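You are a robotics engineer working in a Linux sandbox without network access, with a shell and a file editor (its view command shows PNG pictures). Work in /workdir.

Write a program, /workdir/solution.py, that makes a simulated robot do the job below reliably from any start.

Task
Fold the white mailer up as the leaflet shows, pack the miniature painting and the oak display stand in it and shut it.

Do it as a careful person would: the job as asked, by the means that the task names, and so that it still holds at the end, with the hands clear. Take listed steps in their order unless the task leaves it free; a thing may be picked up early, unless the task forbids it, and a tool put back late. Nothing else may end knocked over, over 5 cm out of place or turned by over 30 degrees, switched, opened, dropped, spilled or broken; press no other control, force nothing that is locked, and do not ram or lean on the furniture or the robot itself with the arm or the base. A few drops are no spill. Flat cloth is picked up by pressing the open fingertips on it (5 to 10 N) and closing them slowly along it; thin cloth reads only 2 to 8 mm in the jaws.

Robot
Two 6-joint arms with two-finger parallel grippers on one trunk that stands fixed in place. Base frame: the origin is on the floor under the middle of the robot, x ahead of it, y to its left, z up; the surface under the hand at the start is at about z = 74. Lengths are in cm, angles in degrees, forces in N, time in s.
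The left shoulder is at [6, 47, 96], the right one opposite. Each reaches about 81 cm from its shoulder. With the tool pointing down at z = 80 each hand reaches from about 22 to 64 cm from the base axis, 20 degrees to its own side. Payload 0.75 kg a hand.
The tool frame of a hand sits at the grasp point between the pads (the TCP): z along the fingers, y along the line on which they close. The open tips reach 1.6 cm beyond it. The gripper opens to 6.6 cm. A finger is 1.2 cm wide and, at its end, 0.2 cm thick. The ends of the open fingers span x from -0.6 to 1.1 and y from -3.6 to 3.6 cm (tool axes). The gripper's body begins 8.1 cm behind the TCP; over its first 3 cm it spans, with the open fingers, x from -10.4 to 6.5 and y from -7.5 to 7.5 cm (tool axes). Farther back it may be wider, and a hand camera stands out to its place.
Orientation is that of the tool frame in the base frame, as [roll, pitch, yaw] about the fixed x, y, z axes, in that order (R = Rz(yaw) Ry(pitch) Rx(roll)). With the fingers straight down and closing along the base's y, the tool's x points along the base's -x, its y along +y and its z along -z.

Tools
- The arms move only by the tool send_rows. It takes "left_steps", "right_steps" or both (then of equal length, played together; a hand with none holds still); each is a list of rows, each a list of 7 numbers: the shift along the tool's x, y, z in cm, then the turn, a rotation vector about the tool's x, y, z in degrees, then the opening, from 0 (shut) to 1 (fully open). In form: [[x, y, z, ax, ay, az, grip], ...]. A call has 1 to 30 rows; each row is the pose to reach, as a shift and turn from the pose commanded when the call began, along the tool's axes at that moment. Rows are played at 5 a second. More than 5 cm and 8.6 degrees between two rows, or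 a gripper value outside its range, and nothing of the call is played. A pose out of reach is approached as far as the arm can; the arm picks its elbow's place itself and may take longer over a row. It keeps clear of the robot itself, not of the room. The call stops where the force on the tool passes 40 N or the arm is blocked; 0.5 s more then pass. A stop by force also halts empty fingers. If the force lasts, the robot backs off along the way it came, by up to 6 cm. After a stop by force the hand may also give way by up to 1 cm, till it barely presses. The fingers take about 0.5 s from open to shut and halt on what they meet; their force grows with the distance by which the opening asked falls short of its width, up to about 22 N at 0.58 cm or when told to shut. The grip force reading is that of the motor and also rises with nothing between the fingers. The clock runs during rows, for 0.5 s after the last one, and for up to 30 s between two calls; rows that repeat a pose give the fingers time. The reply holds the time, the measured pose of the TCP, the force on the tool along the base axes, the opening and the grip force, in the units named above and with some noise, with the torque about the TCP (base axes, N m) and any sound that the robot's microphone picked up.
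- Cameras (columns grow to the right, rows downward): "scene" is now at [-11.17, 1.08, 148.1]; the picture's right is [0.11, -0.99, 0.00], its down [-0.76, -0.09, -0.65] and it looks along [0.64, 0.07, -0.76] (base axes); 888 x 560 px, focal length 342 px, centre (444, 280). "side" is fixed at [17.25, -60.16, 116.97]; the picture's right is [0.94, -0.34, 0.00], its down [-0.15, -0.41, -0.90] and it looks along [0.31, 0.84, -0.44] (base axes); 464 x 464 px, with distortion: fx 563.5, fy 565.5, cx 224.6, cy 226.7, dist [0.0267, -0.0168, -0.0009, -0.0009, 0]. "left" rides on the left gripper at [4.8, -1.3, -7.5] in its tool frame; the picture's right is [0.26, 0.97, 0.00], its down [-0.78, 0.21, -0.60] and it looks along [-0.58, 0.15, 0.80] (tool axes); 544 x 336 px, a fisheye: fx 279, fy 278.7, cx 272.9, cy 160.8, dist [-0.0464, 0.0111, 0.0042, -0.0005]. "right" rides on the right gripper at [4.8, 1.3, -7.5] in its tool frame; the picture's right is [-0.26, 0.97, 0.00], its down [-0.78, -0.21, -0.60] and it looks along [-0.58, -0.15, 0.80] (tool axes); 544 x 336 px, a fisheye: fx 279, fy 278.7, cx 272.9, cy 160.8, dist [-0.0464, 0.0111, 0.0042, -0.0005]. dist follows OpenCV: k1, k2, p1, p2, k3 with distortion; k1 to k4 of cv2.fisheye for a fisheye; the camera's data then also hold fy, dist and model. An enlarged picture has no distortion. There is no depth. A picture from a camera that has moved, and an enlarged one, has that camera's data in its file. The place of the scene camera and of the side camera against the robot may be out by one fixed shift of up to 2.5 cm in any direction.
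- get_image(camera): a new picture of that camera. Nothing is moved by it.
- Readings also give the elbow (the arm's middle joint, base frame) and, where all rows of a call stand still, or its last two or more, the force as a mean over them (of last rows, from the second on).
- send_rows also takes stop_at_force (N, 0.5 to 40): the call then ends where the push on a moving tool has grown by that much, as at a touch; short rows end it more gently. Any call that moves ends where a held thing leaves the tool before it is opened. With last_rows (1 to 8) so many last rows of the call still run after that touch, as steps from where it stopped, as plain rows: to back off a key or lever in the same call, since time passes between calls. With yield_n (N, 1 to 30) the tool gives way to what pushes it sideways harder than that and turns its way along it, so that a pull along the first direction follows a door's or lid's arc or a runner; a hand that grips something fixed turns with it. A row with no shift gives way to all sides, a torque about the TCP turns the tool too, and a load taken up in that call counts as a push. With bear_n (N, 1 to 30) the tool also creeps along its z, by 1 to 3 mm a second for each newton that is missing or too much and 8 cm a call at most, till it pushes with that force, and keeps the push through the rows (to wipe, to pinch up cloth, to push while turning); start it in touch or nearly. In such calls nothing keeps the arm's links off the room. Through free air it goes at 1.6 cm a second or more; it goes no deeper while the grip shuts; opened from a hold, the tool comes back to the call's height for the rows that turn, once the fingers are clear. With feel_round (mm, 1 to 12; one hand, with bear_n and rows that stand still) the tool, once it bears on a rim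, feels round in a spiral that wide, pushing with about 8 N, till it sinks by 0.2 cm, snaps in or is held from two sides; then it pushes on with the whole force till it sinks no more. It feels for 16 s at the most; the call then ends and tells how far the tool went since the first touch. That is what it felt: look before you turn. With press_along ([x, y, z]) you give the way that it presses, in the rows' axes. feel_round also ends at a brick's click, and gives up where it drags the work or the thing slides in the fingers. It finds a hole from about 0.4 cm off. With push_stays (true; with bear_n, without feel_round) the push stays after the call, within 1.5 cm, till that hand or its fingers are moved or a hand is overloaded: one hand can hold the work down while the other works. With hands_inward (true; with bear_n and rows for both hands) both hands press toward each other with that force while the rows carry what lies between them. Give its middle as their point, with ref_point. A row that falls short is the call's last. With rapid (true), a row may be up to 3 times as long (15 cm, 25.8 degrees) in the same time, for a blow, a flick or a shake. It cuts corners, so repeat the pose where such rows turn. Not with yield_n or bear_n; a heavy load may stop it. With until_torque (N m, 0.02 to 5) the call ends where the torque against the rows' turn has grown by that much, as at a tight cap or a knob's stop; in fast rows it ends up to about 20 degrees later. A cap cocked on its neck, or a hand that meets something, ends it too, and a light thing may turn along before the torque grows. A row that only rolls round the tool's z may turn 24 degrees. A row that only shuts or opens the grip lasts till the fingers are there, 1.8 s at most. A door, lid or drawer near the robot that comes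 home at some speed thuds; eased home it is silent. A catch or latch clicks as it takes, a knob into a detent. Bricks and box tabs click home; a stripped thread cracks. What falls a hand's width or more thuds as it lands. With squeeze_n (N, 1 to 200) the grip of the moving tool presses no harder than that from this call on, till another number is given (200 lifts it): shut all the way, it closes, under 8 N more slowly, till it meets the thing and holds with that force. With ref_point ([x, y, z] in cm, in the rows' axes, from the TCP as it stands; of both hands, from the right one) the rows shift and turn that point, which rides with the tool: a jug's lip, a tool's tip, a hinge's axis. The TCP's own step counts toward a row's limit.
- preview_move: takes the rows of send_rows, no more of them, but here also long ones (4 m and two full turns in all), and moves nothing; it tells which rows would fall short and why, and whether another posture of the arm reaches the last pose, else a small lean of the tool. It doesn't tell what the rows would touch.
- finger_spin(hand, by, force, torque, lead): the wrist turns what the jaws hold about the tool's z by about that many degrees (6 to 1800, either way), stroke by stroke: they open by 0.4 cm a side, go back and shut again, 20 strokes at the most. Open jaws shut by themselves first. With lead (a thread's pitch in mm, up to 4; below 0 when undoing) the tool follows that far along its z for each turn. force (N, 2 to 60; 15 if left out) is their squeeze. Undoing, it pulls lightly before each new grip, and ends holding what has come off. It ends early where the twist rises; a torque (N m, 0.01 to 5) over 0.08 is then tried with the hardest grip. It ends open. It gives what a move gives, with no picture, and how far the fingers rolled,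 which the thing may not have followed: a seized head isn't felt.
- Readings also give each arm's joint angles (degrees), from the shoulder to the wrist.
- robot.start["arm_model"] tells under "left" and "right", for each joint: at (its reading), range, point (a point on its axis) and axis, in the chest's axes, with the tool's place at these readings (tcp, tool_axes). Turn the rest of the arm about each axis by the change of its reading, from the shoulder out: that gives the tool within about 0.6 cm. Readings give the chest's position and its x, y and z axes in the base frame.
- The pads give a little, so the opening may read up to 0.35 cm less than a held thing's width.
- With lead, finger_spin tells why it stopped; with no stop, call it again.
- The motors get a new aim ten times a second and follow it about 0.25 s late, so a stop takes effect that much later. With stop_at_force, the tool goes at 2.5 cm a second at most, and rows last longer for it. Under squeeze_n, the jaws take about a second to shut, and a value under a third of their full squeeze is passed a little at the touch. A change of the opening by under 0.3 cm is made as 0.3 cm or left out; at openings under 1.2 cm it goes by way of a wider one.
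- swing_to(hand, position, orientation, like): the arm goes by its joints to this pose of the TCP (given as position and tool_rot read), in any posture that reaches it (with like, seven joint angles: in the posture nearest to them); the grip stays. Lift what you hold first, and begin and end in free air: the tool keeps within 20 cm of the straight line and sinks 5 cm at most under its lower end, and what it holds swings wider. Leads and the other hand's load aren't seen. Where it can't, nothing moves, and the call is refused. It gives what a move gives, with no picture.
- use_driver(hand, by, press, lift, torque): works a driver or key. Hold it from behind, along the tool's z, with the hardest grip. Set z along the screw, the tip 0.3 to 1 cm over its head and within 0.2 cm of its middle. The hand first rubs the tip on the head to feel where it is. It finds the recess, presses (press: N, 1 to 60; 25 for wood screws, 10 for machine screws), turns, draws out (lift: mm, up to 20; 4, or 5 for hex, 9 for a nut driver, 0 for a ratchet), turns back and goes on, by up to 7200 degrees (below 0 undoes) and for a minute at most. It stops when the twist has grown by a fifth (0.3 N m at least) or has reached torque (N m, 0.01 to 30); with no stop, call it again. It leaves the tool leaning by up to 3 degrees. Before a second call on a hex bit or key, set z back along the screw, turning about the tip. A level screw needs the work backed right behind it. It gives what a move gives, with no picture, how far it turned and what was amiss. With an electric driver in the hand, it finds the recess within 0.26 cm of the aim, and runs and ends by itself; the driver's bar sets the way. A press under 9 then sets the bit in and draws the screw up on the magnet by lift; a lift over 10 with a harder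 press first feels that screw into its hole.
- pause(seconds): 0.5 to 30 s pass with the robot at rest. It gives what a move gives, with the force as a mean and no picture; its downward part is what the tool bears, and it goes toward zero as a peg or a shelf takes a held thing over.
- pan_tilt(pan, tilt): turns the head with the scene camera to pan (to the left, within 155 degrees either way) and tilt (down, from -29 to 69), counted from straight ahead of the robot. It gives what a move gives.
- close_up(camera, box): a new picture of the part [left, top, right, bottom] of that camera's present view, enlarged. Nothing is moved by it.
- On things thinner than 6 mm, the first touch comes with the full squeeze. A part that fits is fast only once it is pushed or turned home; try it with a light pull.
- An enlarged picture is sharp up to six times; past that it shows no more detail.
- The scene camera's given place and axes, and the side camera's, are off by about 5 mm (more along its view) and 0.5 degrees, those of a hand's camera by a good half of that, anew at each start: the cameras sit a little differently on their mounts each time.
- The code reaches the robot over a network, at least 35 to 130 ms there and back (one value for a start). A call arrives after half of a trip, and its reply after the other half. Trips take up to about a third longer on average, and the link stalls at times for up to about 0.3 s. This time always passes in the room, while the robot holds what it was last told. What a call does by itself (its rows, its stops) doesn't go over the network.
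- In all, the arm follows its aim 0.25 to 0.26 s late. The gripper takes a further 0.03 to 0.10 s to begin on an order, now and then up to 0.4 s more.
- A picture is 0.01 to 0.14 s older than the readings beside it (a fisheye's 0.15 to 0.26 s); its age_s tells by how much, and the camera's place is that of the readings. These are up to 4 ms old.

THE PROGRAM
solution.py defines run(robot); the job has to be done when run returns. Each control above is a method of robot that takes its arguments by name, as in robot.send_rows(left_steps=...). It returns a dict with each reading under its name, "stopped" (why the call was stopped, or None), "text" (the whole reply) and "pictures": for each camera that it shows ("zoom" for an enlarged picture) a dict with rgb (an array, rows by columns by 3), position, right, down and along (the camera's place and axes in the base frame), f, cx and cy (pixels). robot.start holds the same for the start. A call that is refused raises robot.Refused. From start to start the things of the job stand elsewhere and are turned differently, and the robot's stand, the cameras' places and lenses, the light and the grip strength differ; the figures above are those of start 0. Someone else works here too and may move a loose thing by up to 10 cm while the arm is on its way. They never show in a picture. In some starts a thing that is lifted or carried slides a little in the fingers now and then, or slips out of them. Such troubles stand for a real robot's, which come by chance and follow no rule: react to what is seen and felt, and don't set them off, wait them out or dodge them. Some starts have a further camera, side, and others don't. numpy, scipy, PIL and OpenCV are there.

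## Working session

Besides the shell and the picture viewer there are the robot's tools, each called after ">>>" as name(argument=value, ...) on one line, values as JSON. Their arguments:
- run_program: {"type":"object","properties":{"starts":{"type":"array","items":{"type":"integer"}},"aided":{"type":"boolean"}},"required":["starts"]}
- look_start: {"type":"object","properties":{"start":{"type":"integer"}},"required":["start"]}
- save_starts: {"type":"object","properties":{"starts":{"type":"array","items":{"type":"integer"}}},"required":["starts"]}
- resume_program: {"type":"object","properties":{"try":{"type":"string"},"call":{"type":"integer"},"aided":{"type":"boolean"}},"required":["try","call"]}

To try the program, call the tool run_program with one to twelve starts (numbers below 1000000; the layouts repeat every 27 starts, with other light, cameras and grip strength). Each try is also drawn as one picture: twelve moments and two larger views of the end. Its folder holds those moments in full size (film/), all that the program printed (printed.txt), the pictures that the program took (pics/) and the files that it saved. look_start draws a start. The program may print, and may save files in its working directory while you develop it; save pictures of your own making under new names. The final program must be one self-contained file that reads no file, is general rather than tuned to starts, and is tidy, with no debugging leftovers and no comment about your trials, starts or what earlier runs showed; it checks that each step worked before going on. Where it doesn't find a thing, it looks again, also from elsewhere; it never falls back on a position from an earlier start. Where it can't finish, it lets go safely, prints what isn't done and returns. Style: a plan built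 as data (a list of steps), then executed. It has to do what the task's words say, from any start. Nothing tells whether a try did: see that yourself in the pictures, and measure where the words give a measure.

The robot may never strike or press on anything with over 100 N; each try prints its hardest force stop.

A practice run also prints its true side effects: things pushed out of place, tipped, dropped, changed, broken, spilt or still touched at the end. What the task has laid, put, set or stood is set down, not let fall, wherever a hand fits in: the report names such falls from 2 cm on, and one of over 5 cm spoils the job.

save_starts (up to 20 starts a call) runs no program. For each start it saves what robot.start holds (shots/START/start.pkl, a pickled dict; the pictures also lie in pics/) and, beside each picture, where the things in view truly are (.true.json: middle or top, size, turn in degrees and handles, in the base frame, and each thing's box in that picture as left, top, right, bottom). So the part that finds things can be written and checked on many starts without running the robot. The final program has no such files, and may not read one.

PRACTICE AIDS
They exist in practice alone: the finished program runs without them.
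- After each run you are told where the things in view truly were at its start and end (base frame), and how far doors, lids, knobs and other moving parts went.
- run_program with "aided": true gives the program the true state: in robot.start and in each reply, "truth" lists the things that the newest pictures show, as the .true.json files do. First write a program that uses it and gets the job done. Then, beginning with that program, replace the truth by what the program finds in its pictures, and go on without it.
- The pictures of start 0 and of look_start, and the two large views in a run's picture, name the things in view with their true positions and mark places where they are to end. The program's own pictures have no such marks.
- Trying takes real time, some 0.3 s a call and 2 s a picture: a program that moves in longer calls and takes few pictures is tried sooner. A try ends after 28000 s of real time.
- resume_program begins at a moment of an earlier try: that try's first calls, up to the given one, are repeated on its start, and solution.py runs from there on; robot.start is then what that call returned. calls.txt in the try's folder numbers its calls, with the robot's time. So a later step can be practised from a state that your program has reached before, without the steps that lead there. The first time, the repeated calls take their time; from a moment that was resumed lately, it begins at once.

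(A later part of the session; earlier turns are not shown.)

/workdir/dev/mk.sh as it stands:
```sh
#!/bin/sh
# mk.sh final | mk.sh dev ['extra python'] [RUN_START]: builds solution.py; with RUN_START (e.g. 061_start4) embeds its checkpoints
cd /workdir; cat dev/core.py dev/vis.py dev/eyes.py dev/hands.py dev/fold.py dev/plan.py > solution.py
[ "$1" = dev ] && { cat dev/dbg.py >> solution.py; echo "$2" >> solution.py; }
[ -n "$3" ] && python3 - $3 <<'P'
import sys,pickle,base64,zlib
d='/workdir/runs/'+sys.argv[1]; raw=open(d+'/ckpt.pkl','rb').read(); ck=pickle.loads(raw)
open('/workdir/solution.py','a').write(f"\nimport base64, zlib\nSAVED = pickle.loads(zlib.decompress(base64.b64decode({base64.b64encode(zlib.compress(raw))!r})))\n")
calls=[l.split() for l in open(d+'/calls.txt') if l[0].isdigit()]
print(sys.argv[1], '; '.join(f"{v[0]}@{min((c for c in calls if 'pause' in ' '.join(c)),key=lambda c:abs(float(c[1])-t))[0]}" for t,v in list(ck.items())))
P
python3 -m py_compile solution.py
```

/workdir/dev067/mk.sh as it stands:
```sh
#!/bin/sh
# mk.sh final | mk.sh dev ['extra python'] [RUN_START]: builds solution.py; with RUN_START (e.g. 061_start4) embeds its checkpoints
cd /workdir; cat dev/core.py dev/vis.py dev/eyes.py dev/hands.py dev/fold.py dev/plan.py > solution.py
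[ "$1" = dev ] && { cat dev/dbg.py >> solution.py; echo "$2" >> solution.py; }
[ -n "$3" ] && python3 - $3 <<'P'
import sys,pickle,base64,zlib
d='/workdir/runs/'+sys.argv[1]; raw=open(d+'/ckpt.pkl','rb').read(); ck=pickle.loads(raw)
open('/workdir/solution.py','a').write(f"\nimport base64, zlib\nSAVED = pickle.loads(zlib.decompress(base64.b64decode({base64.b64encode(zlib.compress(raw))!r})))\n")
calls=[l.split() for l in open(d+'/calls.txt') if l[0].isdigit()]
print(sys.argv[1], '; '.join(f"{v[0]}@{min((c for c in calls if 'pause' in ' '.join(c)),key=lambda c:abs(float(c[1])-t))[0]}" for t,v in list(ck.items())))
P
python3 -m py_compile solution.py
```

```bash
cd /workdir && cat dev/vis.py
```

```text
# ---------------------------------------------------------------- the mailer's shape
THICK = 0.3
RANGE = {'front': 96, 'back': 96, 'lid': 94}                  # how far a crease can stand folded, if not 120
LOCKED = (90, 80, 100)                                        # the outer, top and inner creases of a locked side
BENDS = ((1, 23), (8, 35), (20, 48), (34, 70), (46, 55))      # how the top and inner creases of an open side may stand


def cut_panels():
    """name: (parent, point on the crease, way out from the crease, cut edges), all in the flat blank's frame."""
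    def arc(cx, cy, r, a, b, n=5):
        return [(cx+r*cosd(t), cy+r*sind(t)) for t in np.linspace(a, b, n)]
    ear = [(8.97, 5.95), (13.75, 5.95), (14.1, 6.3), (14.1, 9.75), (11.6, 11.2), (8.97, 11.37)]
    inner = [(15.92, 5.4), (21.4, 5.07), (21.4, 4.05), (21.7, 3.95), (21.7, 2.0), (21.4, 1.9)]
    wing = [(8.18, 11.85), (9, 12), (10, 12.45), (11, 13.35), (12, 14.7), (13.1, 16.4), (13.1, 20.1), (8.18, 21.82)]
    tuck = [(7.7, 22.5), *arc(5.6, 25.7, 2.1, 0, 90)]
    panels = {
        'floor': (None, (0, 0), (0, 0), [[(-9.32, -5.65)], [(9.32, -5.65)], [(9.32, 5.65)], [(-9.32, 5.65)]]),
        'front': ('floor', (0, -5.65), (0, -1),
                  [[(8.97, -5.65)], [(8.97, -11.55), *arc(0, -11.55, 1.2, 0, 180), (-8.97, -11.55)], [(-8.97, -5.65)]]),
        'back': ('floor', (0, 5.65), (0, 1), [[(8.97, 5.65)], [(8.97, 11.55)], [(-8.97, 11.55)], [(-8.97, 5.65)]]),
        'lid': ('back', (0, 11.55), (0, 1), [[(8.18, 11.55)], [(8.18, 22.5)], [(-8.18, 22.5)], [(-8.18, 11.55)]]),
        'tuck': ('lid', (0, 22.5), (0, 1), [tuck+[(-x, y) for x, y in tuck[::-1]]])}
    for side, s in SIDE.items():
        for name, parent, crease, cuts in (
                ('front ear', 'front', 8.99, [[(x, -y) for x, y in ear]]),
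                ('back ear', 'back', 8.99, [ear]),
                ('outer', 'floor', 9.32, [[(9.32, 5.8), (15.22, 5.8)], [(15.22, -5.8), (9.32, -5.8)]]),
                ('top', f'{side} outer', 15.22, [[(15.22, 5.4), (15.92, 5.4)], [(15.92, -5.4), (15.22, -5.4)]]),
                ('inner', f'{side} top', 15.92, [inner+[(x, -y) for x, y in inner[::-1]]]),
                ('wing', 'lid', 8.18, [wing])):
            panels[f'{side} {name}'] = (parent, (s*crease, 0), (s, 0), [[(s*x, y) for x, y in cut] for cut in cuts])
    return panels


PANELS = cut_panels()
OUTLINES = {name: np.array([p for cut in cuts for p in cut], float) for name, (_, _, _, cuts) in PANELS.items()}


def rim(name, spacing=0.5):
    """Points along a panel's cut edges, and the way out of the panel at each."""
    x, y = OUTLINES[name].T
    sense = np.sign(np.sum(x*np.roll(y, -1)-y*np.roll(x, -1)))
    points = []
    for cut in PANELS[name][3]:
        for a, b in zip(np.array(cut[:-1]), np.array(cut[1:])):
            n, d = int(round(np.linalg.norm(b-a)/spacing)), unit(b-a)
            points += [(*(a+(b-a)*(i+0.5)/n), sense*d[1], -sense*d[0]) for i in range(n)]
    return np.array(points).reshape(-1, 4)


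def crease_line(name, spacing=0.5):
    """Points along the crease by which a panel hangs on its parent."""
    _, at, way, _ = PANELS[name]
    corners = OUTLINES[name][np.abs((OUTLINES[name]-at)@way) < 0.1]
    return np.linspace(corners.min(0), corners.max(0), int(np.ptp(corners, axis=0).max()/spacing))[1:-1]


RIMS = {name: rim(name) for name in PANELS}
CREASES = {name: crease_line(name) for name in PANELS if PANELS[name][0]}


def family(name):
    """A panel and all that hang on it."""
    return [name]+[n for child in PANELS if PANELS[child][0] == name for n in family(child)]


def placed(state):
    """Axes and origin of every panel, for a state with x, y, yaw and the creases' angles."""
    panels = {'floor': (rot('z', state['yaw']), np.array([state['x'], state['y'], TABLE+THICK/2]))}
    for name, (parent, at, way, _) in PANELS.items():
        if parent:
            (R, p), at, a = panels[parent], np.array([*at, 0.]), state.get(name, 0.)
            K = np.array([[0, 0, -way[0]], [0, 0, -way[1]], [way[0], way[1], 0]])
            fold = np.eye(3)+sind(a)*K+(1-cosd(a))*K@K
            panels[name] = (R@fold, p+R@(at-fold@at))
    return panels


def over(name, points):
    """Which points, given in a panel's own frame, lie over it."""
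    a, b, x, y = OUTLINES[name], np.roll(OUTLINES[name], -1, 0), points[:, :1], points[:, 1:2]
    dx, dy = (b-a).T
    crossing = ((a[:, 1] > y) != (b[:, 1] > y)) & (x < a[:, 0]+(y-a[:, 1])*dx/np.where(dy, dy, 1))
    return crossing.sum(1) % 2 == 1


def hidden(points, eye, panels, dark):
    """Which edge points the eye cannot make out: a panel hides them, or they are not dark and have a white panel behind them."""
    out = np.zeros(len(points), bool)
    for name, (R, p) in panels.items():
        a, b = (eye-p)@R, (points-p)@R
        t = a[2]/(a[2]-b[:, 2]+1e-9)
        out |= over(name, a+t[:, None]*(b-a)) & (t > 0) & ((t < 1) | ~dark) & (np.abs(b[:, 2]) > THICK)
    return out


# ---------------------------------------------------------------- pictures
class View:
    """A picture, with its camera turned about pivot and shifted from the place that is given for it."""

    def __init__(self, picture, pivot=np.zeros(3), shift=np.zeros(3), R=np.eye(3)):
        self.rgb = np.asarray(picture['rgb'])[..., :3].astype(np.float32)
        self.pivot = pivot+shift
        self.at = self.pivot+R@(np.array(picture['position'], float)-pivot)
        self.axes = R@Rot.from_matrix(np.column_stack([picture[k] for k in ('right', 'down', 'along')])).as_matrix()
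        self.f = np.array([picture['f'], picture.get('fy') or picture['f']], float)
        self.centre = np.array([picture['cx'], picture['cy']], float)
        self.fisheye = picture['dist'] if 'fish' in str(picture.get('model')) else None

    def pose(self, state):
        """The camera's place and axes, with the further errors that state may hold."""
        error = np.array([state.get(k, 0.) for k in CAMERA])
        R = turn(error[3:])
        return self.pivot+error[:3]+R@(self.at-self.pivot), R@self.axes

    def pixels(self, points, state={}):
        at, axes = self.pose(state)
        v = (np.asarray(points, float)-at)@axes
        if self.fisheye is None:
            scale = 1/np.maximum(v[..., 2], 1e-3)
        else:
            r = np.hypot(v[..., 0], v[..., 1])+1e-9
            t = np.arctan2(r, v[..., 2])
            scale = t*(1+sum(k*t**(2*i+2) for i, k in enumerate(self.fisheye)))/r
        return v[..., :2]*scale[..., None]*self.f+self.centre

    def inside(self, px, margin=3):
        return np.all((px > margin) & (px < np.array(self.rgb.shape[1::-1])-margin), axis=-1)

    @cached_property
    def whiteness(self):
        return cv2.GaussianBlur(self.rgb[..., [0, 2]].min(2), (0, 0), 0.8)

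    @cached_property
    def lit(self):
        """Low where the dark robot is in the way."""
        return cv2.dilate(cv2.GaussianBlur(self.rgb.max(2), (0, 0), 1.5), np.ones((7, 7), np.uint8))

    def darkness(self):
        return 255-2*cv2.GaussianBlur(np.minimum(self.rgb.max(2), 125), (0, 0), 0.8)

    def colour(self):
        """How much redder and bluer than the blue table each pixel is, against its green."""
        logs = np.log(cv2.GaussianBlur(self.rgb, (0, 0), 0.8)+10)
        tint = logs[..., [0, 2]]-logs[..., 1:2]
        cool = (tint[..., 1]-tint[..., 0])*(self.rgb[..., 2] > 60)
        return np.moveaxis(tint-np.median(tint[cool > np.percentile(cool, 96)-0.12], axis=0), -1, 0)


def sample(image, px):
    px = (px-0.5).astype(np.float32)
    return cv2.remap(image, px[..., 0], px[..., 1], cv2.INTER_LINEAR, borderMode=cv2.BORDER_REPLICATE)


@dataclass
class Shape:
    """Something in a view that is lighter in image than floor and than its surround.

    edges(state, sight) gives points on its edges and, if sight is set, the way out of it and along the edge at each, and which show."""
    view: View
    image: np.ndarray
    floor: float
    edges: Callable

    def across(self, state, reach, n=41):
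        """How the image drops along short lines across the edges."""
        view = self.view
        points, out, along, shown = self.edges(state, True)
        px = view.pixels(points, state)
        tangent = view.pixels(points+0.1*along, state)-px
        normal = tangent[:, ::-1]*[1, -1]/(np.linalg.norm(tangent, axis=1, keepdims=True)+1e-9)
        widen = np.sum((view.pixels(points+0.1*out, state)-px)*normal, 1)/0.1
        normal *= np.sign(widen)[:, None]
        scale = view.f[0]/np.linalg.norm(points-view.pose(state)[0], axis=1)
        steps = np.linspace(-1, 1, n)*np.maximum(reach*scale, 3)[:, None]
        line = px[:, None]+steps[..., None]*normal[:, None]
        gap = np.maximum(1.2, 0.03*scale)[:, None, None]*normal[:, None]
        inner, outer = (sum(sample(self.image, line+s*gap+k*tangent[:, None]) for k in (-1.5, 0, 1.5))/3 for s in (-1, 1))
        drop = (inner-outer)/(inner+20)*(inner > self.floor)
        return px, normal, scale, steps, drop, shown & view.inside(px) & (np.abs(widen) > 0.12*scale)

    def score(self, state, taken):
        """How well the edges show, leaving out those that fall on the pixels taken by other edges."""
        px, _, scale, _, drop, shown = self.across(state, 0.22, 9)
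        free = np.linalg.norm(px[:, None]-taken, axis=2).min(1) > 0.35*scale
        return np.sum(np.minimum(drop.max(1), 0.2)[shown & free]-0.07)

    def snap(self, state, spread, reaches):
        """Moves the values named in spread (their likely errors) till the edges lie on those in the picture."""
        keys, sigma = list(spread), np.array(list(spread.values()), float)
        value = first = np.array([state.get(k, 0.) for k in keys])

        def at(values):
            return {**state, **dict(zip(keys, values))}

        def misses(values):
            now = at(values)
            return (np.sum((self.view.pixels(self.edges(now, False), now)-target)*normal, 1)/scale)[good]
        for reach in reaches:
            px, normal, scale, steps, drop, shown = self.across(at(value), reach)
            n = drop.shape[1]
            best = np.argmax(drop*(1-0.3*np.linspace(-1, 1, n)**2), 1)
            peak = drop[np.arange(len(px)), best]
            weight = np.clip(drop-0.7*peak[:, None], 0, None)*(np.abs(np.arange(n)-best[:, None]) <= 6)+1e-12
            good = shown & (peak > 0.12) & (best > 0) & (best < n-1)
            target = px+((weight*steps).sum(1)/weight.sum(1))[:, None]*normal
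            miss, step = misses(value), np.zeros(len(keys))
            slope = np.column_stack([(misses(value+d)-miss)/0.01 for d in np.diag(sigma*0.01)])
            for tolerance in reach*np.array([0.5, 0.3, 0.2, 0.2, 0.2]):
                w = 1/(1+((miss+slope@step)/tolerance)**2)**2/(3*tolerance)**2
                firmness = slope.T@(slope*w[:, None])+np.eye(len(keys))
                step = -np.linalg.solve(firmness, slope.T@(w*miss)+(value-first)/sigma)
            value = value+step*sigma
        hits = np.sum(np.abs(misses(value)) < 0.09)
        return Fit(at(value), np.linalg.inv(firmness)*np.outer(sigma, sigma), hits, hits/max(shown.sum(), 20))


@dataclass
class Fit:
    state: dict
    doubt: np.ndarray           # covariance of the values that were moved
    hits: int                   # edge points that were found
    share: float                # the same, as a share of those that should show


def mailer_shape(view, state, names=tuple(PANELS)):
    """The cut edges of these panels, and those of their folded creases that stand out against the background."""
    walled = [f'{side} {part}' for side in SIDE if state.get(f'{side} top', 0) > 60 for part in ('front ear', 'back ear', 'inner')]
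    cut = [n for n in names if n not in walled]
    folded = [n for n in cut if n in CREASES and state.get(n, 0) > 35]
    lift = {}

    def edges(now, sight):
        panels, eye = placed(now), view.pose(now)[0]
        points = np.concatenate([line[n][:, :2]@panels[n][0].T[:2]+panels[n][1] for line, some in ((RIMS, cut), (CREASES, folded)) for n in some])
        if not sight:
            return points+lift['all']
        parts = []
        for n in cut:
            R, p = panels[n]
            out, face = RIMS[n][:, 2:]@R.T[:2], np.sign((eye-p)@R[:, 2])*R[:, 2]
            ray = eye-p-RIMS[n][:, :2]@R.T[:2]
            dark = np.sum(out*ray, 1) > 0.25*np.linalg.norm(ray, axis=1)                          # the cut face shows
            parts.append((0*out+face, out-dark[:, None]*face, np.cross(out, R[:, 2]), np.ones(len(out), bool), dark))
        for n in folded:
            (parent, _, way, _), (R, p) = PANELS[n], panels[n]
            leaves = np.array([R[:, :2]@way, -panels[parent][0][:, :2]@way])
            along = np.cross(leaves[0], R[:, 2])
            out = unit(np.cross(along, p+R[:, :2]@CREASES[n][0]-eye))
            out, each = -out*np.sign(leaves[0]@out), np.ones((len(CREASES[n]), 1))
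            gap = parent == 'lid' and now.get('lid', 0) > 75                                     # the dark inside shows beside it
            parts.append((each*out, each*out, each*along, each[:, 0]*(leaves@out).max() < -0.08+gap, each[:, 0]*gap > 0))
        face, out, along, shown, dark = (np.concatenate(v) for v in zip(*parts))
        lift['all'] = face*THICK/2
        points += lift['all']
        return points, out, along, shown & ~hidden(points, eye, panels, dark) & (sample(view.lit, view.pixels(points, now)[None])[0] > 70)
    return Shape(view, view.whiteness, 70, edges)


def mailer_faces(state):
    return [OUTLINES[name]@R.T[:2]+p for name, (R, p) in placed(state).items()]


def sweep(view, state, name):
    """The angle of a crease at which its panels' edges show best; for a side's outer crease, also those of its other two."""
    others, *_, shown = mailer_shape(view, state, [n for n in PANELS if n not in family(name)]).edges(state, True)
    taken = view.pixels(others[shown])
    if name.endswith('outer'):
        shapes = [dict(zip(family(name), angles)) for angles in [LOCKED]+[(outer, *bend) for outer in range(0, 76, 3) for bend in BENDS]]
        return max(shapes, key=lambda shape: mailer_shape(view, {**state, **shape}, family(name)).score({**state, **shape}, taken))
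    angles = np.arange(-10 if name.endswith('wing') else -4, RANGE.get(name, 120), 1.5)
    shape = mailer_shape(view, {**state, name: max(angles)}, family(name))
    scores = np.array([shape.score({**state, name: a}, taken) for a in angles])+0.4*(np.abs(angles-state.get(name, 0)) < 12)
    return {name: angles[(scores > scores.max()-0.3) & (np.abs(angles-angles[scores.argmax()]) < 15)].mean()}


def search(view, image, faces, state, reach, yaws, grain=0.3):
    """Where within reach a thing's outline best covers the light part of image. Gives its state and a score of up to 1."""
    eye, centre = view.at, np.array([state['x'], state['y']])

    def cast(yaw):
        return [eye[:2]+(f[:, :2]-eye[:2])*(eye[2]-TABLE)/(eye[2]-f[:, 2:])-centre for f in faces({**state, 'yaw': yaw})]
    size, n = int(max(np.abs(np.concatenate(cast(yaw))).max()+2.5 for yaw in yaws)/grain), int(reach/grain)
    x, y = np.meshgrid(*(c+grain*np.arange(-size-n, size+n+1) for c in centre))
    px = view.pixels(np.stack([x, y, 0*x+TABLE], -1))
    flat, best = np.where(view.inside(px), sample(image, px), 0.5).astype(np.float32), (state, -1)
    for yaw in yaws:
        mask = np.zeros((2*size+1, 2*size+1), np.uint8)
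        for face in cast(yaw):
            cv2.fillPoly(mask, [np.round(face/grain+size).astype(np.int32)], 1)
        ring = cv2.dilate(mask, cv2.getStructuringElement(cv2.MORPH_ELLIPSE, (13, 13)))-mask
        _, score, _, at = cv2.minMaxLoc(cv2.matchTemplate(flat, (mask/mask.sum()-ring/ring.sum()).astype(np.float32), cv2.TM_CCORR))
        if score > best[1]:
            best = {**state, 'x': centre[0]+grain*(at[0]-n), 'y': centre[1]+grain*(at[1]-n), 'yaw': yaw}, score
    return best


def card_pixels(view):
    """1 for white card, 0 for other things, and between the two where the dark robot hides the table."""
    red, _ = view.colour()
    return 0.5+(np.clip((0.13-np.abs(red-0.19))/0.07, 0, 1)-0.5)*np.clip((view.rgb.max(2)-70)/25, 0, 1)


def solid_pixels(view):
    """The same, with 1 for all that is not the table."""
    red, _ = view.colour()
    return 0.5+(np.clip((red-0.1)/0.06, 0, 1)-0.5)*np.clip(np.maximum((view.rgb.max(2)-60)/25, (red-0.36)/0.08), 0, 1)


def fit_fingers(view, tcp, R, gap):
    """How far the hand camera sits from its given place, in base axes, by the outline of the fingertips."""
    points, out, along = [], [], []
    for s in (-1, 1):
        near, far, back = np.array([0.85, s*gap/2, TIP[2]]), np.array([-0.19, s*gap/2, TIP[2]]), np.array([0.85, s*(gap/2+0.08), TIP[2]])
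        flank, ridge = np.array([-0.32, s*0.08, -1]), np.array([0.19, s*0.47, -1])
        for a, b, way, n in ((0.8*near+0.2*far, 0.8*far+0.2*near, [0, 0, 1], 8), (far+0.3*flank, far+2.2*flank, [-1, -s, 0], 12),
                             (back+0.3*ridge, back+2.2*ridge, [1, s, 0], 12)):
            points, out, along = points+list(np.linspace(a, b, n)), out+[unit(way)]*n, along+[unit(b-a)]*n
    points, out, along = np.array(points)@R.T+tcp, np.array(out)@R.T, np.array(along)@R.T
    shape = Shape(view, view.darkness(), 80, lambda now, sight: (points, out, along, True) if sight else points)
    shifts = np.stack(np.meshgrid(*[np.arange(-0.7, 0.71, 0.07)]*3), -1).reshape(-1, 1, 3)
    inner, outer = (sample(shape.image, view.pixels(points+s*0.12*out-shifts)) for s in (-1, 1))
    guess = dict(zip(CAMERA, shifts[np.argmax(np.minimum(inner-outer, 60).mean(1)), 0]))
    return shape.snap(guess, dict.fromkeys(guess, 0.3), (0.25, 0.12, 0.08))


# ---------------------------------------------------------------- the things to be packed
@dataclass
class Thing:
    name: str
    size: tuple                 # length, width, height
    blue: float                 # its colour, as View.colour gives it
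    hand: str
    parking: tuple              # a place on the table, clear of the folding
    seat: tuple                 # its place in the mailer

    def pose(self, state):
        return (np.array([state['x'], state['y'], state.get('z', TABLE+self.size[2]/2)]),
                rot('z', state['yaw'])@rot('y', state.get('pitch', 0.))@rot('x', state.get('roll', 0.)))

    def faces(self, state):
        p, R = self.pose(state)
        square = np.array([[s, 1, 1, s, 1, -1, s, -1, -1, s, -1, 1] for s in (-1, 1)]).reshape(2, 4, 3)
        return [p+np.roll(face, k, 1)*self.size/2@R.T for k in range(3) for face in square]

    def pixels(self, view):
        red, blue = view.colour()
        return np.clip((red-0.21)/0.07, 0, 1)*np.clip((0.33-np.abs(blue-self.blue))/0.1, 0, 1)

    def shape(self, view):
        """The outline of the thing as a block."""
        axes, size, ridges = np.eye(3), np.array(self.size), []
        for k, a, b in product(range(3), (-1, 1), (-1, 1)):
            one, other = a*axes[k-1], b*axes[k-2]
            ridges += [((one+other)*size/2+t*axes[k], one, other, axes[k]) for t in np.arange(0.2-size[k]/2, size[k]/2, 0.3)]
        local, one, other, along = np.array(ridges).transpose(1, 0, 2)

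        def edges(now, sight):
            p, R = self.pose(now)
            if not sight:
                return p+local@R.T
            ray = (view.pose(now)[0]-p)@R-local
            facing = [np.sum(ray*normal, 1, keepdims=True) for normal in (one, other)]
            out = one*np.abs(facing[1])+other*np.abs(facing[0])
            return p+local@R.T, out/np.linalg.norm(out, axis=1, keepdims=True)@R.T, along@R.T, (facing[0]*facing[1])[:, 0] < 0
        return Shape(view, np.clip(50+250*view.colour()[0], 0, 130), 90, edges)

    def fit(self, view, state, spread):
        """The state in which the outline fits best, tried from several places along the thing's length."""
        shape, (p, R) = self.shape(view), self.pose(state)
        guesses = [{**state, **dict(zip('xy', p+slid*R[:, 0]))} for slid in (0, -0.7, 0.7, -1.4, 1.4)]
        return max((shape.snap(guess, spread, (0.7, 0.4, 0.25, 0.15)) for guess in guesses), key=lambda fit: fit.hits).state
```

```bash
cd /workdir && sh dev/mk.sh dev && python3 dev/mock.py 4 2>&1 | tail -30; sh dev/mk.sh final; wc -l solution.py
```

```text
start 4 step 6 t=230: l plate 2.2 rail@straddle:18
start 4 step 7 t=289: l plate 2.2 rail@straddle:18
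start 4 step 8 t=330: l table 1.0 rail@fold_front:9; l plate 1.5 rail@fold_front:7
start 4 step 10 t=458: l plate 2.2 rail@drag:20; l leaflet 0.0 rail@fold_back:7
start 4 step 14 t=717: hands 1.9 @rise:2
start 4 step 16 t=769: hands 2.3 @roll_side:11
start 4 step 20 t=935: r q4 0.1 @bend_wing:8
start 4 step 21 t=989: l q4 3.4 @bend_wing:8
start 4 total 1138
1753 solution.py
```

>>> run_program(starts=[14,328,356,384,412,440,468,496,524,552,580,609], aided=false)

```text
start 14: the simulator could not run this start; take another

start 328: the program ran to its end; ended at 1364 s after 660 calls; force stops 0; side effects: none; picture: runs/071_start328/film.png
truly, at the start (base frame, cm): white mailer middle [36.2, 12.9, 74.1], turned -126.0 degrees; miniature painting middle [35.5, 42.6, 74.9], turned -35.0 degrees; white mailer inside top [36.5, 12.7, 74.3], turned -126.0 degrees; oak display stand middle [43.8, -13.6, 74.8], turned -30.0 degrees; white mailer right back ear middle [36.4, -1.4, 74.1], turned to 0.0 degrees (shut 90.0, open 0.0); white mailer right wall top middle [27.1, 0.2, 74.1], turned to 0.0 degrees (shut 90.0, open 0.0); white mailer right lid wing middle [44.1, -5.5, 74.1], turned to 0.0 degrees (shut 90.0, open 0.0); white mailer right outer wall middle [29.0, 2.9, 74.1], turned to -0.0 degrees (shut 90.0, open 0.0); white mailer right inner wall middle [25.2, -2.4, 74.1], turned to 0.0 degrees (shut 90.0, open 0.0); white mailer left inner wall middle [47.2, 28.2, 74.1], turned to 0.0 degrees (shut 90.0, open 0.0); white mailer left wall top middle [45.3, 25.6, 74.1], turned to 0.0 degrees (shut 90.0, open 0.0); white mailer left front ear middle [36.0, 27.2, 74.1], turned to -0.0 degrees (shut 90.0, open 0.0); white mailer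 back wall middle [43.2, 7.9, 74.1], turned to -0.0 degrees (shut 90.0, open 0.0); white mailer left outer wall middle [43.4, 22.9, 74.1], turned to -0.0 degrees (shut 90.0, open 0.0); white mailer lid middle [50.1, 3.0, 74.1], turned to -0.0 degrees (shut 90.0, open 0.0); white mailer right front ear middle [22.6, 8.5, 74.1], turned to -0.0 degrees (shut 90.0, open 0.0)
truly, at the end (base frame, cm): white mailer middle [37.6, 5.0, 74.1], turned -89.0 degrees; miniature painting middle [37.9, 8.1, 75.2], turned -178.0 degrees; white mailer inside top [38.0, 5.0, 74.3], turned -89.0 degrees; oak display stand middle [38.7, 1.7, 75.1], turned -178.0 degrees; white mailer left wall top middle [37.4, 14.0, 80.1], turned to 79.9 degrees (shut 90.0, open 0.0); white mailer left outer wall middle [37.4, 14.3, 77.1], turned to 89.6 degrees (shut 90.0, open 0.0); white mailer left inner wall middle [37.4, 13.6, 77.3], turned to 99.3 degrees (shut 90.0, open 0.0); white mailer left front ear middle [34.2, 13.9, 77.0], turned to 89.5 degrees (shut 90.0, open 0.0); white mailer left lid wing middle [37.4, 12.9, 77.7], turned to 96.6 degrees (shut 90.0, open 0.0); white mailer right wall top middle [37.7, -4.1, 80.1], turned to 84.6 degrees (shut 90.0, open 0.0); white mailer right outer wall middle [37.8, -4.4, 77.1], turned to 89.5 degrees (shut 90.0, open 0.0); paint rag middle [53.6, -49.8, 92.3], its own corners [[53.4, -51.4, 91.4], [46.8, -59.9, 91.1], [40.6, -44.0, 91.6], [64.3, -41.1, 91.3]], 49% lying open; white mailer right front ear middle [34.5, -4.1, 77.0], turned to 89.5 degrees (shut 90.0, open 0.0); white mailer right inner wall middle [37.7, -3.7, 77.2], turned to 94.7 degrees (shut 90.0, open 0.0); white mailer right lid wing middle [37.8, -3.0, 77.7], turned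 to 95.9 degrees (shut 90.0, open 0.0); white mailer right back ear middle [40.8, -4.0, 76.9], turned to 89.5 degrees (shut 90.0, open 0.0)
truly, parts that move: white mailer right back ear turns from 90 (shut) to 0 (open) degrees: 0 at the start, -1.2 to 139.4 on the way, 89.5 at the end; white mailer right wall top turns from 90 (shut) to 0 (open) degrees: 0 at the start, 0 to 98.1 on the way, 84.6 at the end; white mailer right lid wing turns from 90 (shut) to 0 (open) degrees: 0 at the start, -0.5 to 160.1 on the way, 95.9 at the end; white mailer right outer wall turns from 90 (shut) to 0 (open) degrees: -0 at the start, -0 to 90.4 on the way, 89.5 at the end; white mailer right inner wall turns from 90 (shut) to 0 (open) degrees: 0 at the start, 0 to 107.8 on the way, 94.7 at the end; white mailer left inner wall turns from 90 (shut) to 0 (open) degrees: 0 at the start, 0 to 106.2 on the way, 99.3 at the end; white mailer left wall top turns from 90 (shut) to 0 (open) degrees: 0 at the start, -0.3 to 95.9 on the way, 79.9 at the end; white mailer left front ear turns from 90 (shut) to 0 (open) degrees: -0 at the start, -5.8 to 142.4 on the way, 89.5 at the end
The mailer is folded, packed and shut.

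start 356: the program ran to its end; ended at 1289 s after 657 calls; force stops 0; side effects: none; picture: runs/071_start356/film.png
truly, at the start (base frame, cm): white mailer middle [32.6, 15.1, 74.1], turned -57.0 degrees; miniature painting middle [25.9, 46.8, 74.9], turned 76.0 degrees; white mailer inside top [32.9, 15.3, 74.3], turned -57.0 degrees; oak display stand middle [40.2, -23.5, 74.8], turned 154.0 degrees; white mailer right front ear middle [31.6, 0.8, 74.1], turned to -0.0 degrees (shut 90.0, open 0.0); white mailer right wall top middle [41.0, 2.0, 74.1], turned to 0.0 degrees (shut 90.0, open 0.0); white mailer right inner wall middle [42.7, -0.8, 74.1], turned to 0.0 degrees (shut 90.0, open 0.0); white mailer right outer wall middle [39.2, 4.7, 74.1], turned to -0.0 degrees (shut 90.0, open 0.0); white mailer front wall middle [25.4, 10.5, 74.1], turned to 0.0 degrees (shut 90.0, open 0.0); white mailer right back ear middle [45.9, 10.0, 74.1], turned to 0.0 degrees (shut 90.0, open 0.0); white mailer left lid wing middle [41.4, 33.0, 74.1], turned to 0.0 degrees (shut 90.0, open 0.0); white mailer left back ear middle [33.5, 29.3, 74.1], turned to 0.0 degrees (shut 90.0, open 0.0); white mailer back wall middle [39.9, 19.7, 74.1], turned to -0.0 degrees (shut 90.0, open 0.0); white mailer lid middle [47.0, 24.3, 74.1], turned to -0.0 degrees (shut 90.0, open 0.0); white mailer right lid wing middle [52.6, 15.6, 74.1], turned to 0.0 degrees (shut 90.0, open 0.0); white mailer left outer wall middle [26.0, 25.4, 74.1], turned to -0.0 degrees (shut 90.0, open 0.0)
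truly, at the end (base frame, cm): white mailer middle [37.1, 3.3, 74.1], turned -87.0 degrees; miniature painting middle [37.4, 6.1, 75.2], turned 3.0 degrees; white mailer inside top [37.5, 3.4, 74.3], turned -87.0 degrees; oak display stand middle [38.4, -0.1, 75.1], turned 3.0 degrees; white mailer left wall top middle [36.7, 12.3, 80.1], turned to 81.0 degrees (shut 90.0, open 0.0); white mailer left outer wall middle [36.6, 12.7, 77.1], turned to 89.6 degrees (shut 90.0, open 0.0); white mailer left inner wall middle [36.7, 12.0, 77.3], turned to 98.2 degrees (shut 90.0, open 0.0); white mailer left back ear middle [39.7, 12.5, 76.9], turned to 89.5 degrees (shut 90.0, open 0.0); white mailer left front ear middle [33.5, 12.2, 77.0], turned to 89.5 degrees (shut 90.0, open 0.0); white mailer left lid wing middle [36.7, 11.3, 77.7], turned to 95.8 degrees (shut 90.0, open 0.0); white mailer right wall top middle [37.6, -5.7, 80.1], turned to 80.8 degrees (shut 90.0, open 0.0); white mailer right outer wall middle [37.6, -6.0, 77.1], turned to 89.6 degrees (shut 90.0, open 0.0); white mailer right front ear middle [34.4, -5.8, 77.0], turned to 89.5 degrees (shut 90.0, open 0.0); white mailer right inner wall middle [37.6, -5.3, 77.3], turned to 98.4 degrees (shut 90.0, open 0.0); white mailer right lid wing middle [37.6, -4.7, 77.7], turned to 93.0 degrees (shut 90.0, open 0.0); white mailer right back ear middle [40.7, -5.5, 76.9], turned to 89.5 degrees (shut 90.0, open 0.0)
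truly, parts that move: white mailer right front ear turns from 90 (shut) to 0 (open) degrees: -0 at the start, -5.4 to 144.7 on the way, 89.5 at the end; white mailer right wall top turns from 90 (shut) to 0 (open) degrees: 0 at the start, -0.2 to 98.1 on the way, 80.8 at the end; white mailer right inner wall turns from 90 (shut) to 0 (open) degrees: 0 at the start, 0 to 107.6 on the way, 98.4 at the end; white mailer right outer wall turns from 90 (shut) to 0 (open) degrees: -0 at the start, -0 to 90.4 on the way, 89.6 at the end; white mailer front wall turns from 90 (shut) to 0 (open) degrees: 0 at the start, 0 to 138.6 on the way, 89.2 at the end; white mailer right back ear turns from 90 (shut) to 0 (open) degrees: 0 at the start, -1.3 to 136.5 on the way, 89.5 at the end; white mailer left lid wing turns from 90 (shut) to 0 (open) degrees: 0 at the start, -22.5 to 159.9 on the way, 95.8 at the end; white mailer left back ear turns from 90 (shut) to 0 (open) degrees: 0 at the start, -8.6 to 138.3 on the way, 89.5 at the end
Try 1 to move the stand clear of the folding: the oak display stand is not where it was
The mailer is folded, packed and shut.

start 384: the program ran to its end; ended at 1334 s after 677 calls; force stops 0; side effects: none; picture: runs/071_start384/film.png
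truly, at the start (base frame, cm): white mailer middle [36.6, 13.0, 74.1], turned -93.0 degrees; miniature painting middle [33.2, 50.5, 74.9], turned 147.0 degrees; white mailer inside top [37.0, 13.0, 74.3], turned -93.0 degrees; oak display stand middle [32.6, -23.0, 74.8], turned -67.0 degrees; white mailer left inner wall middle [37.6, 31.8, 74.1], turned to 0.0 degrees (shut 90.0, open 0.0); white mailer left wall top middle [37.5, 28.6, 74.1], turned to 0.0 degrees (shut 90.0, open 0.0); white mailer left outer wall middle [37.3, 25.3, 74.1], turned to -0.0 degrees (shut 90.0, open 0.0); white mailer left back ear middle [45.7, 24.0, 74.1], turned to 0.0 degrees (shut 90.0, open 0.0); white mailer right front ear middle [27.5, 2.0, 74.1], turned to -0.0 degrees (shut 90.0, open 0.0); white mailer left front ear middle [28.8, 24.9, 74.1], turned to -0.0 degrees (shut 90.0, open 0.0); white mailer right wall top middle [35.8, -2.6, 74.1], turned to 0.0 degrees (shut 90.0, open 0.0); white mailer left lid wing middle [54.3, 22.4, 74.1], turned to 0.0 degrees (shut 90.0, open 0.0); white mailer right outer wall middle [35.9, 0.7, 74.1], turned to -0.0 degrees (shut 90.0, open 0.0); white mailer right inner wall middle [35.6, -5.8, 74.1], turned to 0.0 degrees (shut 90.0, open 0.0); white mailer front wall middle [28.1, 13.5, 74.1], turned to 0.0 degrees (shut 90.0, open 0.0); white mailer right back ear middle [44.4, 1.1, 74.1], turned to 0.0 degrees (shut 90.0, open 0.0)
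truly, at the end (base frame, cm): white mailer middle [37.9, 5.1, 74.1], turned -88.0 degrees; miniature painting middle [38.2, 8.0, 75.2], turned 3.0 degrees; white mailer inside top [38.3, 5.2, 74.3], turned -88.0 degrees; oak display stand middle [39.0, 2.0, 75.1], turned 2.0 degrees; white mailer left wall top middle [37.6, 14.2, 80.1], turned to 80.8 degrees (shut 90.0, open 0.0); white mailer left outer wall middle [37.6, 14.5, 77.1], turned to 89.6 degrees (shut 90.0, open 0.0); white mailer left inner wall middle [37.6, 13.8, 77.3], turned to 98.4 degrees (shut 90.0, open 0.0); white mailer left front ear middle [34.4, 14.0, 77.0], turned to 89.5 degrees (shut 90.0, open 0.0); white mailer left lid wing middle [37.7, 13.1, 77.7], turned to 95.1 degrees (shut 90.0, open 0.0); white mailer left back ear middle [40.7, 14.2, 76.9], turned to 89.5 degrees (shut 90.0, open 0.0); white mailer right wall top middle [38.2, -3.9, 80.1], turned to 80.2 degrees (shut 90.0, open 0.0); white mailer right outer wall middle [38.2, -4.2, 77.1], turned to 89.6 degrees (shut 90.0, open 0.0); white mailer right front ear middle [35.0, -4.0, 77.0], turned to 89.5 degrees (shut 90.0, open 0.0); white mailer right inner wall middle [38.2, -3.5, 77.3], turned to 99.0 degrees (shut 90.0, open 0.0); paint rag middle [48.6, -54.8, 92.3], its own corners [[48.4, -56.4, 91.4], [41.8, -64.9, 91.1], [35.6, -49.0, 91.6], [59.3, -46.1, 91.3]], 49% lying open; white mailer right lid wing middle [38.2, -2.9, 77.7], turned to 94.8 degrees (shut 90.0, open 0.0)
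truly, parts that move: white mailer left inner wall turns from 90 (shut) to 0 (open) degrees: 0 at the start, 0 to 105.4 on the way, 98.4 at the end; white mailer left wall top turns from 90 (shut) to 0 (open) degrees: 0 at the start, -0.2 to 97.8 on the way, 80.8 at the end; white mailer left outer wall turns from 90 (shut) to 0 (open) degrees: -0 at the start, -0 to 90.4 on the way, 89.6 at the end; white mailer left back ear turns from 90 (shut) to 0 (open) degrees: 0 at the start, -6.7 to 136.9 on the way, 89.5 at the end; white mailer right front ear turns from 90 (shut) to 0 (open) degrees: -0 at the start, -5.9 to 140.7 on the way, 89.5 at the end; white mailer left front ear turns from 90 (shut) to 0 (open) degrees: -0 at the start, -5.9 to 141.7 on the way, 89.5 at the end; white mailer right wall top turns from 90 (shut) to 0 (open) degrees: 0 at the start, -0.1 to 98.1 on the way, 80.2 at the end; white mailer left lid wing turns from 90 (shut) to 0 (open) degrees: 0 at the start, -22.7 to 158.8 on the way, 95.1 at the end
Try 1 to move the stand clear of the folding: the oak display stand is not in the hand
Try 1 to bend the right wing: swing_to was refused: it found no way there; nothing moved
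The mailer is folded, packed and shut.

start 412: the program ran to its end; ended at 1388 s after 705 calls; force stops 0; side effects: none; picture: runs/071_start412/film.png
truly, at the start (base frame, cm): white mailer middle [30.6, 14.0, 74.1], turned -124.0 degrees; miniature painting middle [28.4, 43.5, 74.9], turned 88.0 degrees; white mailer inside top [30.9, 13.8, 74.3], turned -124.0 degrees; oak display stand middle [35.8, -17.9, 74.8], turned 41.0 degrees; white mailer right back ear middle [31.2, -0.3, 74.1], turned to 0.0 degrees (shut 90.0, open 0.0); white mailer right outer wall middle [23.7, 3.8, 74.1], turned to -0.0 degrees (shut 90.0, open 0.0); white mailer right wall top middle [21.9, 1.1, 74.1], turned to 0.0 degrees (shut 90.0, open 0.0); white mailer right inner wall middle [20.1, -1.6, 74.1], turned to 0.0 degrees (shut 90.0, open 0.0); white mailer right lid wing middle [39.0, -4.2, 74.1], turned to 0.0 degrees (shut 90.0, open 0.0); white mailer back wall middle [37.7, 9.2, 74.1], turned to -0.0 degrees (shut 90.0, open 0.0); white mailer left inner wall middle [41.1, 29.6, 74.1], turned to 0.0 degrees (shut 90.0, open 0.0); white mailer right front ear middle [17.1, 9.2, 74.1], turned to -0.0 degrees (shut 90.0, open 0.0); white mailer left front ear middle [30.0, 28.3, 74.1], turned to -0.0 degrees (shut 90.0, open 0.0); white mailer lid middle [44.7, 4.5, 74.1], turned to -0.0 degrees (shut 90.0, open 0.0); white mailer left wall top middle [39.3, 26.9, 74.1], turned to 0.0 degrees (shut 90.0, open 0.0); white mailer left outer wall middle [37.5, 24.2, 74.1], turned to -0.0 degrees (shut 90.0, open 0.0)
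truly, at the end (base frame, cm): white mailer middle [38.2, 3.8, 74.1], turned -89.0 degrees; miniature painting middle [38.6, 7.0, 75.2], turned -179.0 degrees; white mailer inside top [38.6, 3.8, 74.3], turned -89.0 degrees; oak display stand middle [39.6, 0.6, 75.1], turned 1.0 degrees; white mailer left wall top middle [38.1, 12.8, 80.1], turned to 80.2 degrees (shut 90.0, open 0.0); white mailer left outer wall middle [38.1, 13.1, 77.1], turned to 89.6 degrees (shut 90.0, open 0.0); white mailer left front ear middle [34.9, 12.8, 77.0], turned to 89.5 degrees (shut 90.0, open 0.0); white mailer left inner wall middle [38.1, 12.4, 77.3], turned to 99.0 degrees (shut 90.0, open 0.0); white mailer right wall top middle [38.4, -5.2, 80.1], turned to 80.4 degrees (shut 90.0, open 0.0); white mailer left lid wing middle [38.2, 11.8, 77.7], turned to 95.7 degrees (shut 90.0, open 0.0); white mailer left back ear middle [41.2, 12.9, 76.9], turned to 89.5 degrees (shut 90.0, open 0.0); white mailer right outer wall middle [38.4, -5.5, 77.1], turned to 89.6 degrees (shut 90.0, open 0.0); white mailer right front ear middle [35.2, -5.3, 77.0], turned to 89.5 degrees (shut 90.0, open 0.0); white mailer right inner wall middle [38.4, -4.8, 77.3], turned to 98.9 degrees (shut 90.0, open 0.0); white mailer right back ear middle [41.5, -5.2, 76.9], turned to 89.5 degrees (shut 90.0, open 0.0); white mailer right lid wing middle [38.4, -4.2, 77.7], turned to 96.0 degrees (shut 90.0, open 0.0)
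truly, parts that move: white mailer right back ear turns from 90 (shut) to 0 (open) degrees: 0 at the start, -1.2 to 134.5 on the way, 89.5 at the end; white mailer right outer wall turns from 90 (shut) to 0 (open) degrees: -0 at the start, -0.1 to 90.4 on the way, 89.6 at the end; white mailer right wall top turns from 90 (shut) to 0 (open) degrees: 0 at the start, -0.3 to 98 on the way, 80.4 at the end; white mailer right inner wall turns from 90 (shut) to 0 (open) degrees: 0 at the start, 0 to 109.9 on the way, 98.9 at the end; white mailer right lid wing turns from 90 (shut) to 0 (open) degrees: 0 at the start, 0 to 160.4 on the way, 96 at the end; white mailer back wall turns from 90 (shut) to 0 (open) degrees: -0 at the start, -0 to 137.8 on the way, 91.2 at the end; white mailer left inner wall turns from 90 (shut) to 0 (open) degrees: 0 at the start, 0 to 107.3 on the way, 99 at the end; white mailer right front ear turns from 90 (shut) to 0 (open) degrees: -0 at the start, -6.7 to 146.4 on the way, 89.5 at the end
Try 1 to lift the right side off the table: the right inner is at 1 degrees
The mailer is folded, packed and shut.

start 440: the program ran to its end; ended at 1338 s after 656 calls; force stops 1, the hardest at 40 N; side effects: none; picture: runs/071_start440/film.png
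truly, at the start (base frame, cm): white mailer middle [32.1, 16.2, 74.1], turned -125.0 degrees; miniature painting middle [40.9, 42.3, 74.9], turned -36.0 degrees; white mailer inside top [32.4, 15.9, 74.3], turned -125.0 degrees; oak display stand middle [49.3, -16.5, 74.8], turned -32.0 degrees; white mailer right back ear middle [32.5, 1.9, 74.1], turned to 0.0 degrees (shut 90.0, open 0.0); white mailer right wall top middle [23.2, 3.4, 74.1], turned to 0.0 degrees (shut 90.0, open 0.0); white mailer right outer wall middle [25.1, 6.1, 74.1], turned to -0.0 degrees (shut 90.0, open 0.0); white mailer right inner wall middle [21.4, 0.7, 74.1], turned to 0.0 degrees (shut 90.0, open 0.0); white mailer right lid wing middle [40.3, -2.1, 74.1], turned to 0.0 degrees (shut 90.0, open 0.0); white mailer back wall middle [39.2, 11.2, 74.1], turned to -0.0 degrees (shut 90.0, open 0.0); white mailer right front ear middle [18.6, 11.5, 74.1], turned to -0.0 degrees (shut 90.0, open 0.0); white mailer lid middle [46.1, 6.4, 74.1], turned to -0.0 degrees (shut 90.0, open 0.0); white mailer front wall middle [25.0, 21.0, 74.1], turned to 0.0 degrees (shut 90.0, open 0.0); white mailer tuck flap middle [52.7, 1.8, 74.1], turned to -0.0 degrees (shut 90.0, open 0.0); white mailer left front ear middle [31.7, 30.4, 74.1], turned to -0.0 degrees (shut 90.0, open 0.0); white mailer left back ear middle [45.6, 20.8, 74.1], turned to 0.0 degrees (shut 90.0, open 0.0)
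truly, at the end (base frame, cm): white mailer middle [37.8, 4.6, 74.1], turned -89.0 degrees; miniature painting middle [38.2, 7.6, 75.2], turned -179.0 degrees; white mailer inside top [38.2, 4.6, 74.3], turned -89.0 degrees; oak display stand middle [39.6, 1.6, 75.1], turned -179.0 degrees; white mailer left wall top middle [37.6, 13.7, 80.1], turned to 79.7 degrees (shut 90.0, open 0.0); white mailer left outer wall middle [37.6, 14.0, 77.1], turned to 89.6 degrees (shut 90.0, open 0.0); white mailer left front ear middle [34.4, 13.6, 77.0], turned to 89.5 degrees (shut 90.0, open 0.0); white mailer left inner wall middle [37.6, 13.3, 77.3], turned to 99.5 degrees (shut 90.0, open 0.0); white mailer left lid wing middle [37.7, 12.6, 77.7], turned to 95.5 degrees (shut 90.0, open 0.0); white mailer left back ear middle [40.7, 13.7, 76.9], turned to 89.5 degrees (shut 90.0, open 0.0); white mailer right wall top middle [38.0, -4.4, 80.1], turned to 80.1 degrees (shut 90.0, open 0.0); white mailer right outer wall middle [38.0, -4.7, 77.1], turned to 89.6 degrees (shut 90.0, open 0.0); white mailer right front ear middle [34.8, -4.4, 77.0], turned to 89.5 degrees (shut 90.0, open 0.0); white mailer right inner wall middle [38.0, -4.0, 77.3], turned to 99.1 degrees (shut 90.0, open 0.0); white mailer right lid wing middle [38.0, -3.4, 77.7], turned to 94.2 degrees (shut 90.0, open 0.0); white mailer right back ear middle [41.1, -4.3, 76.9], turned to 89.5 degrees (shut 90.0, open 0.0)
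truly, parts that move: white mailer right back ear turns from 90 (shut) to 0 (open) degrees: 0 at the start, -1.2 to 138.2 on the way, 89.5 at the end; white mailer right wall top turns from 90 (shut) to 0 (open) degrees: 0 at the start, -0.3 to 98.1 on the way, 80.1 at the end; white mailer right outer wall turns from 90 (shut) to 0 (open) degrees: -0 at the start, -0 to 90.4 on the way, 89.6 at the end; white mailer right inner wall turns from 90 (shut) to 0 (open) degrees: 0 at the start, 0 to 108.4 on the way, 99.1 at the end; white mailer right lid wing turns from 90 (shut) to 0 (open) degrees: 0 at the start, 0 to 157.4 on the way, 94.2 at the end; white mailer back wall turns from 90 (shut) to 0 (open) degrees: -0 at the start, -0 to 137.4 on the way, 91.2 at the end; white mailer right front ear turns from 90 (shut) to 0 (open) degrees: -0 at the start, -7.6 to 145.3 on the way, 89.5 at the end; white mailer lid turns from 90 (shut) to 0 (open) degrees: -0 at the start, -3 to 91.2 on the way, 91.2 at the end
Try 1 to lift the front wall off the table: stopped in row 14 (left hand): the force on the tool passed its limit at 40 N (the readings are from after the stop); the commanded pose is now the measured one
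The mailer is folded, packed and shut.

start 468: the program ran to its end; ended at 1294 s after 641 calls; force stops 0; side effects: none; picture: runs/071_start468/film.png
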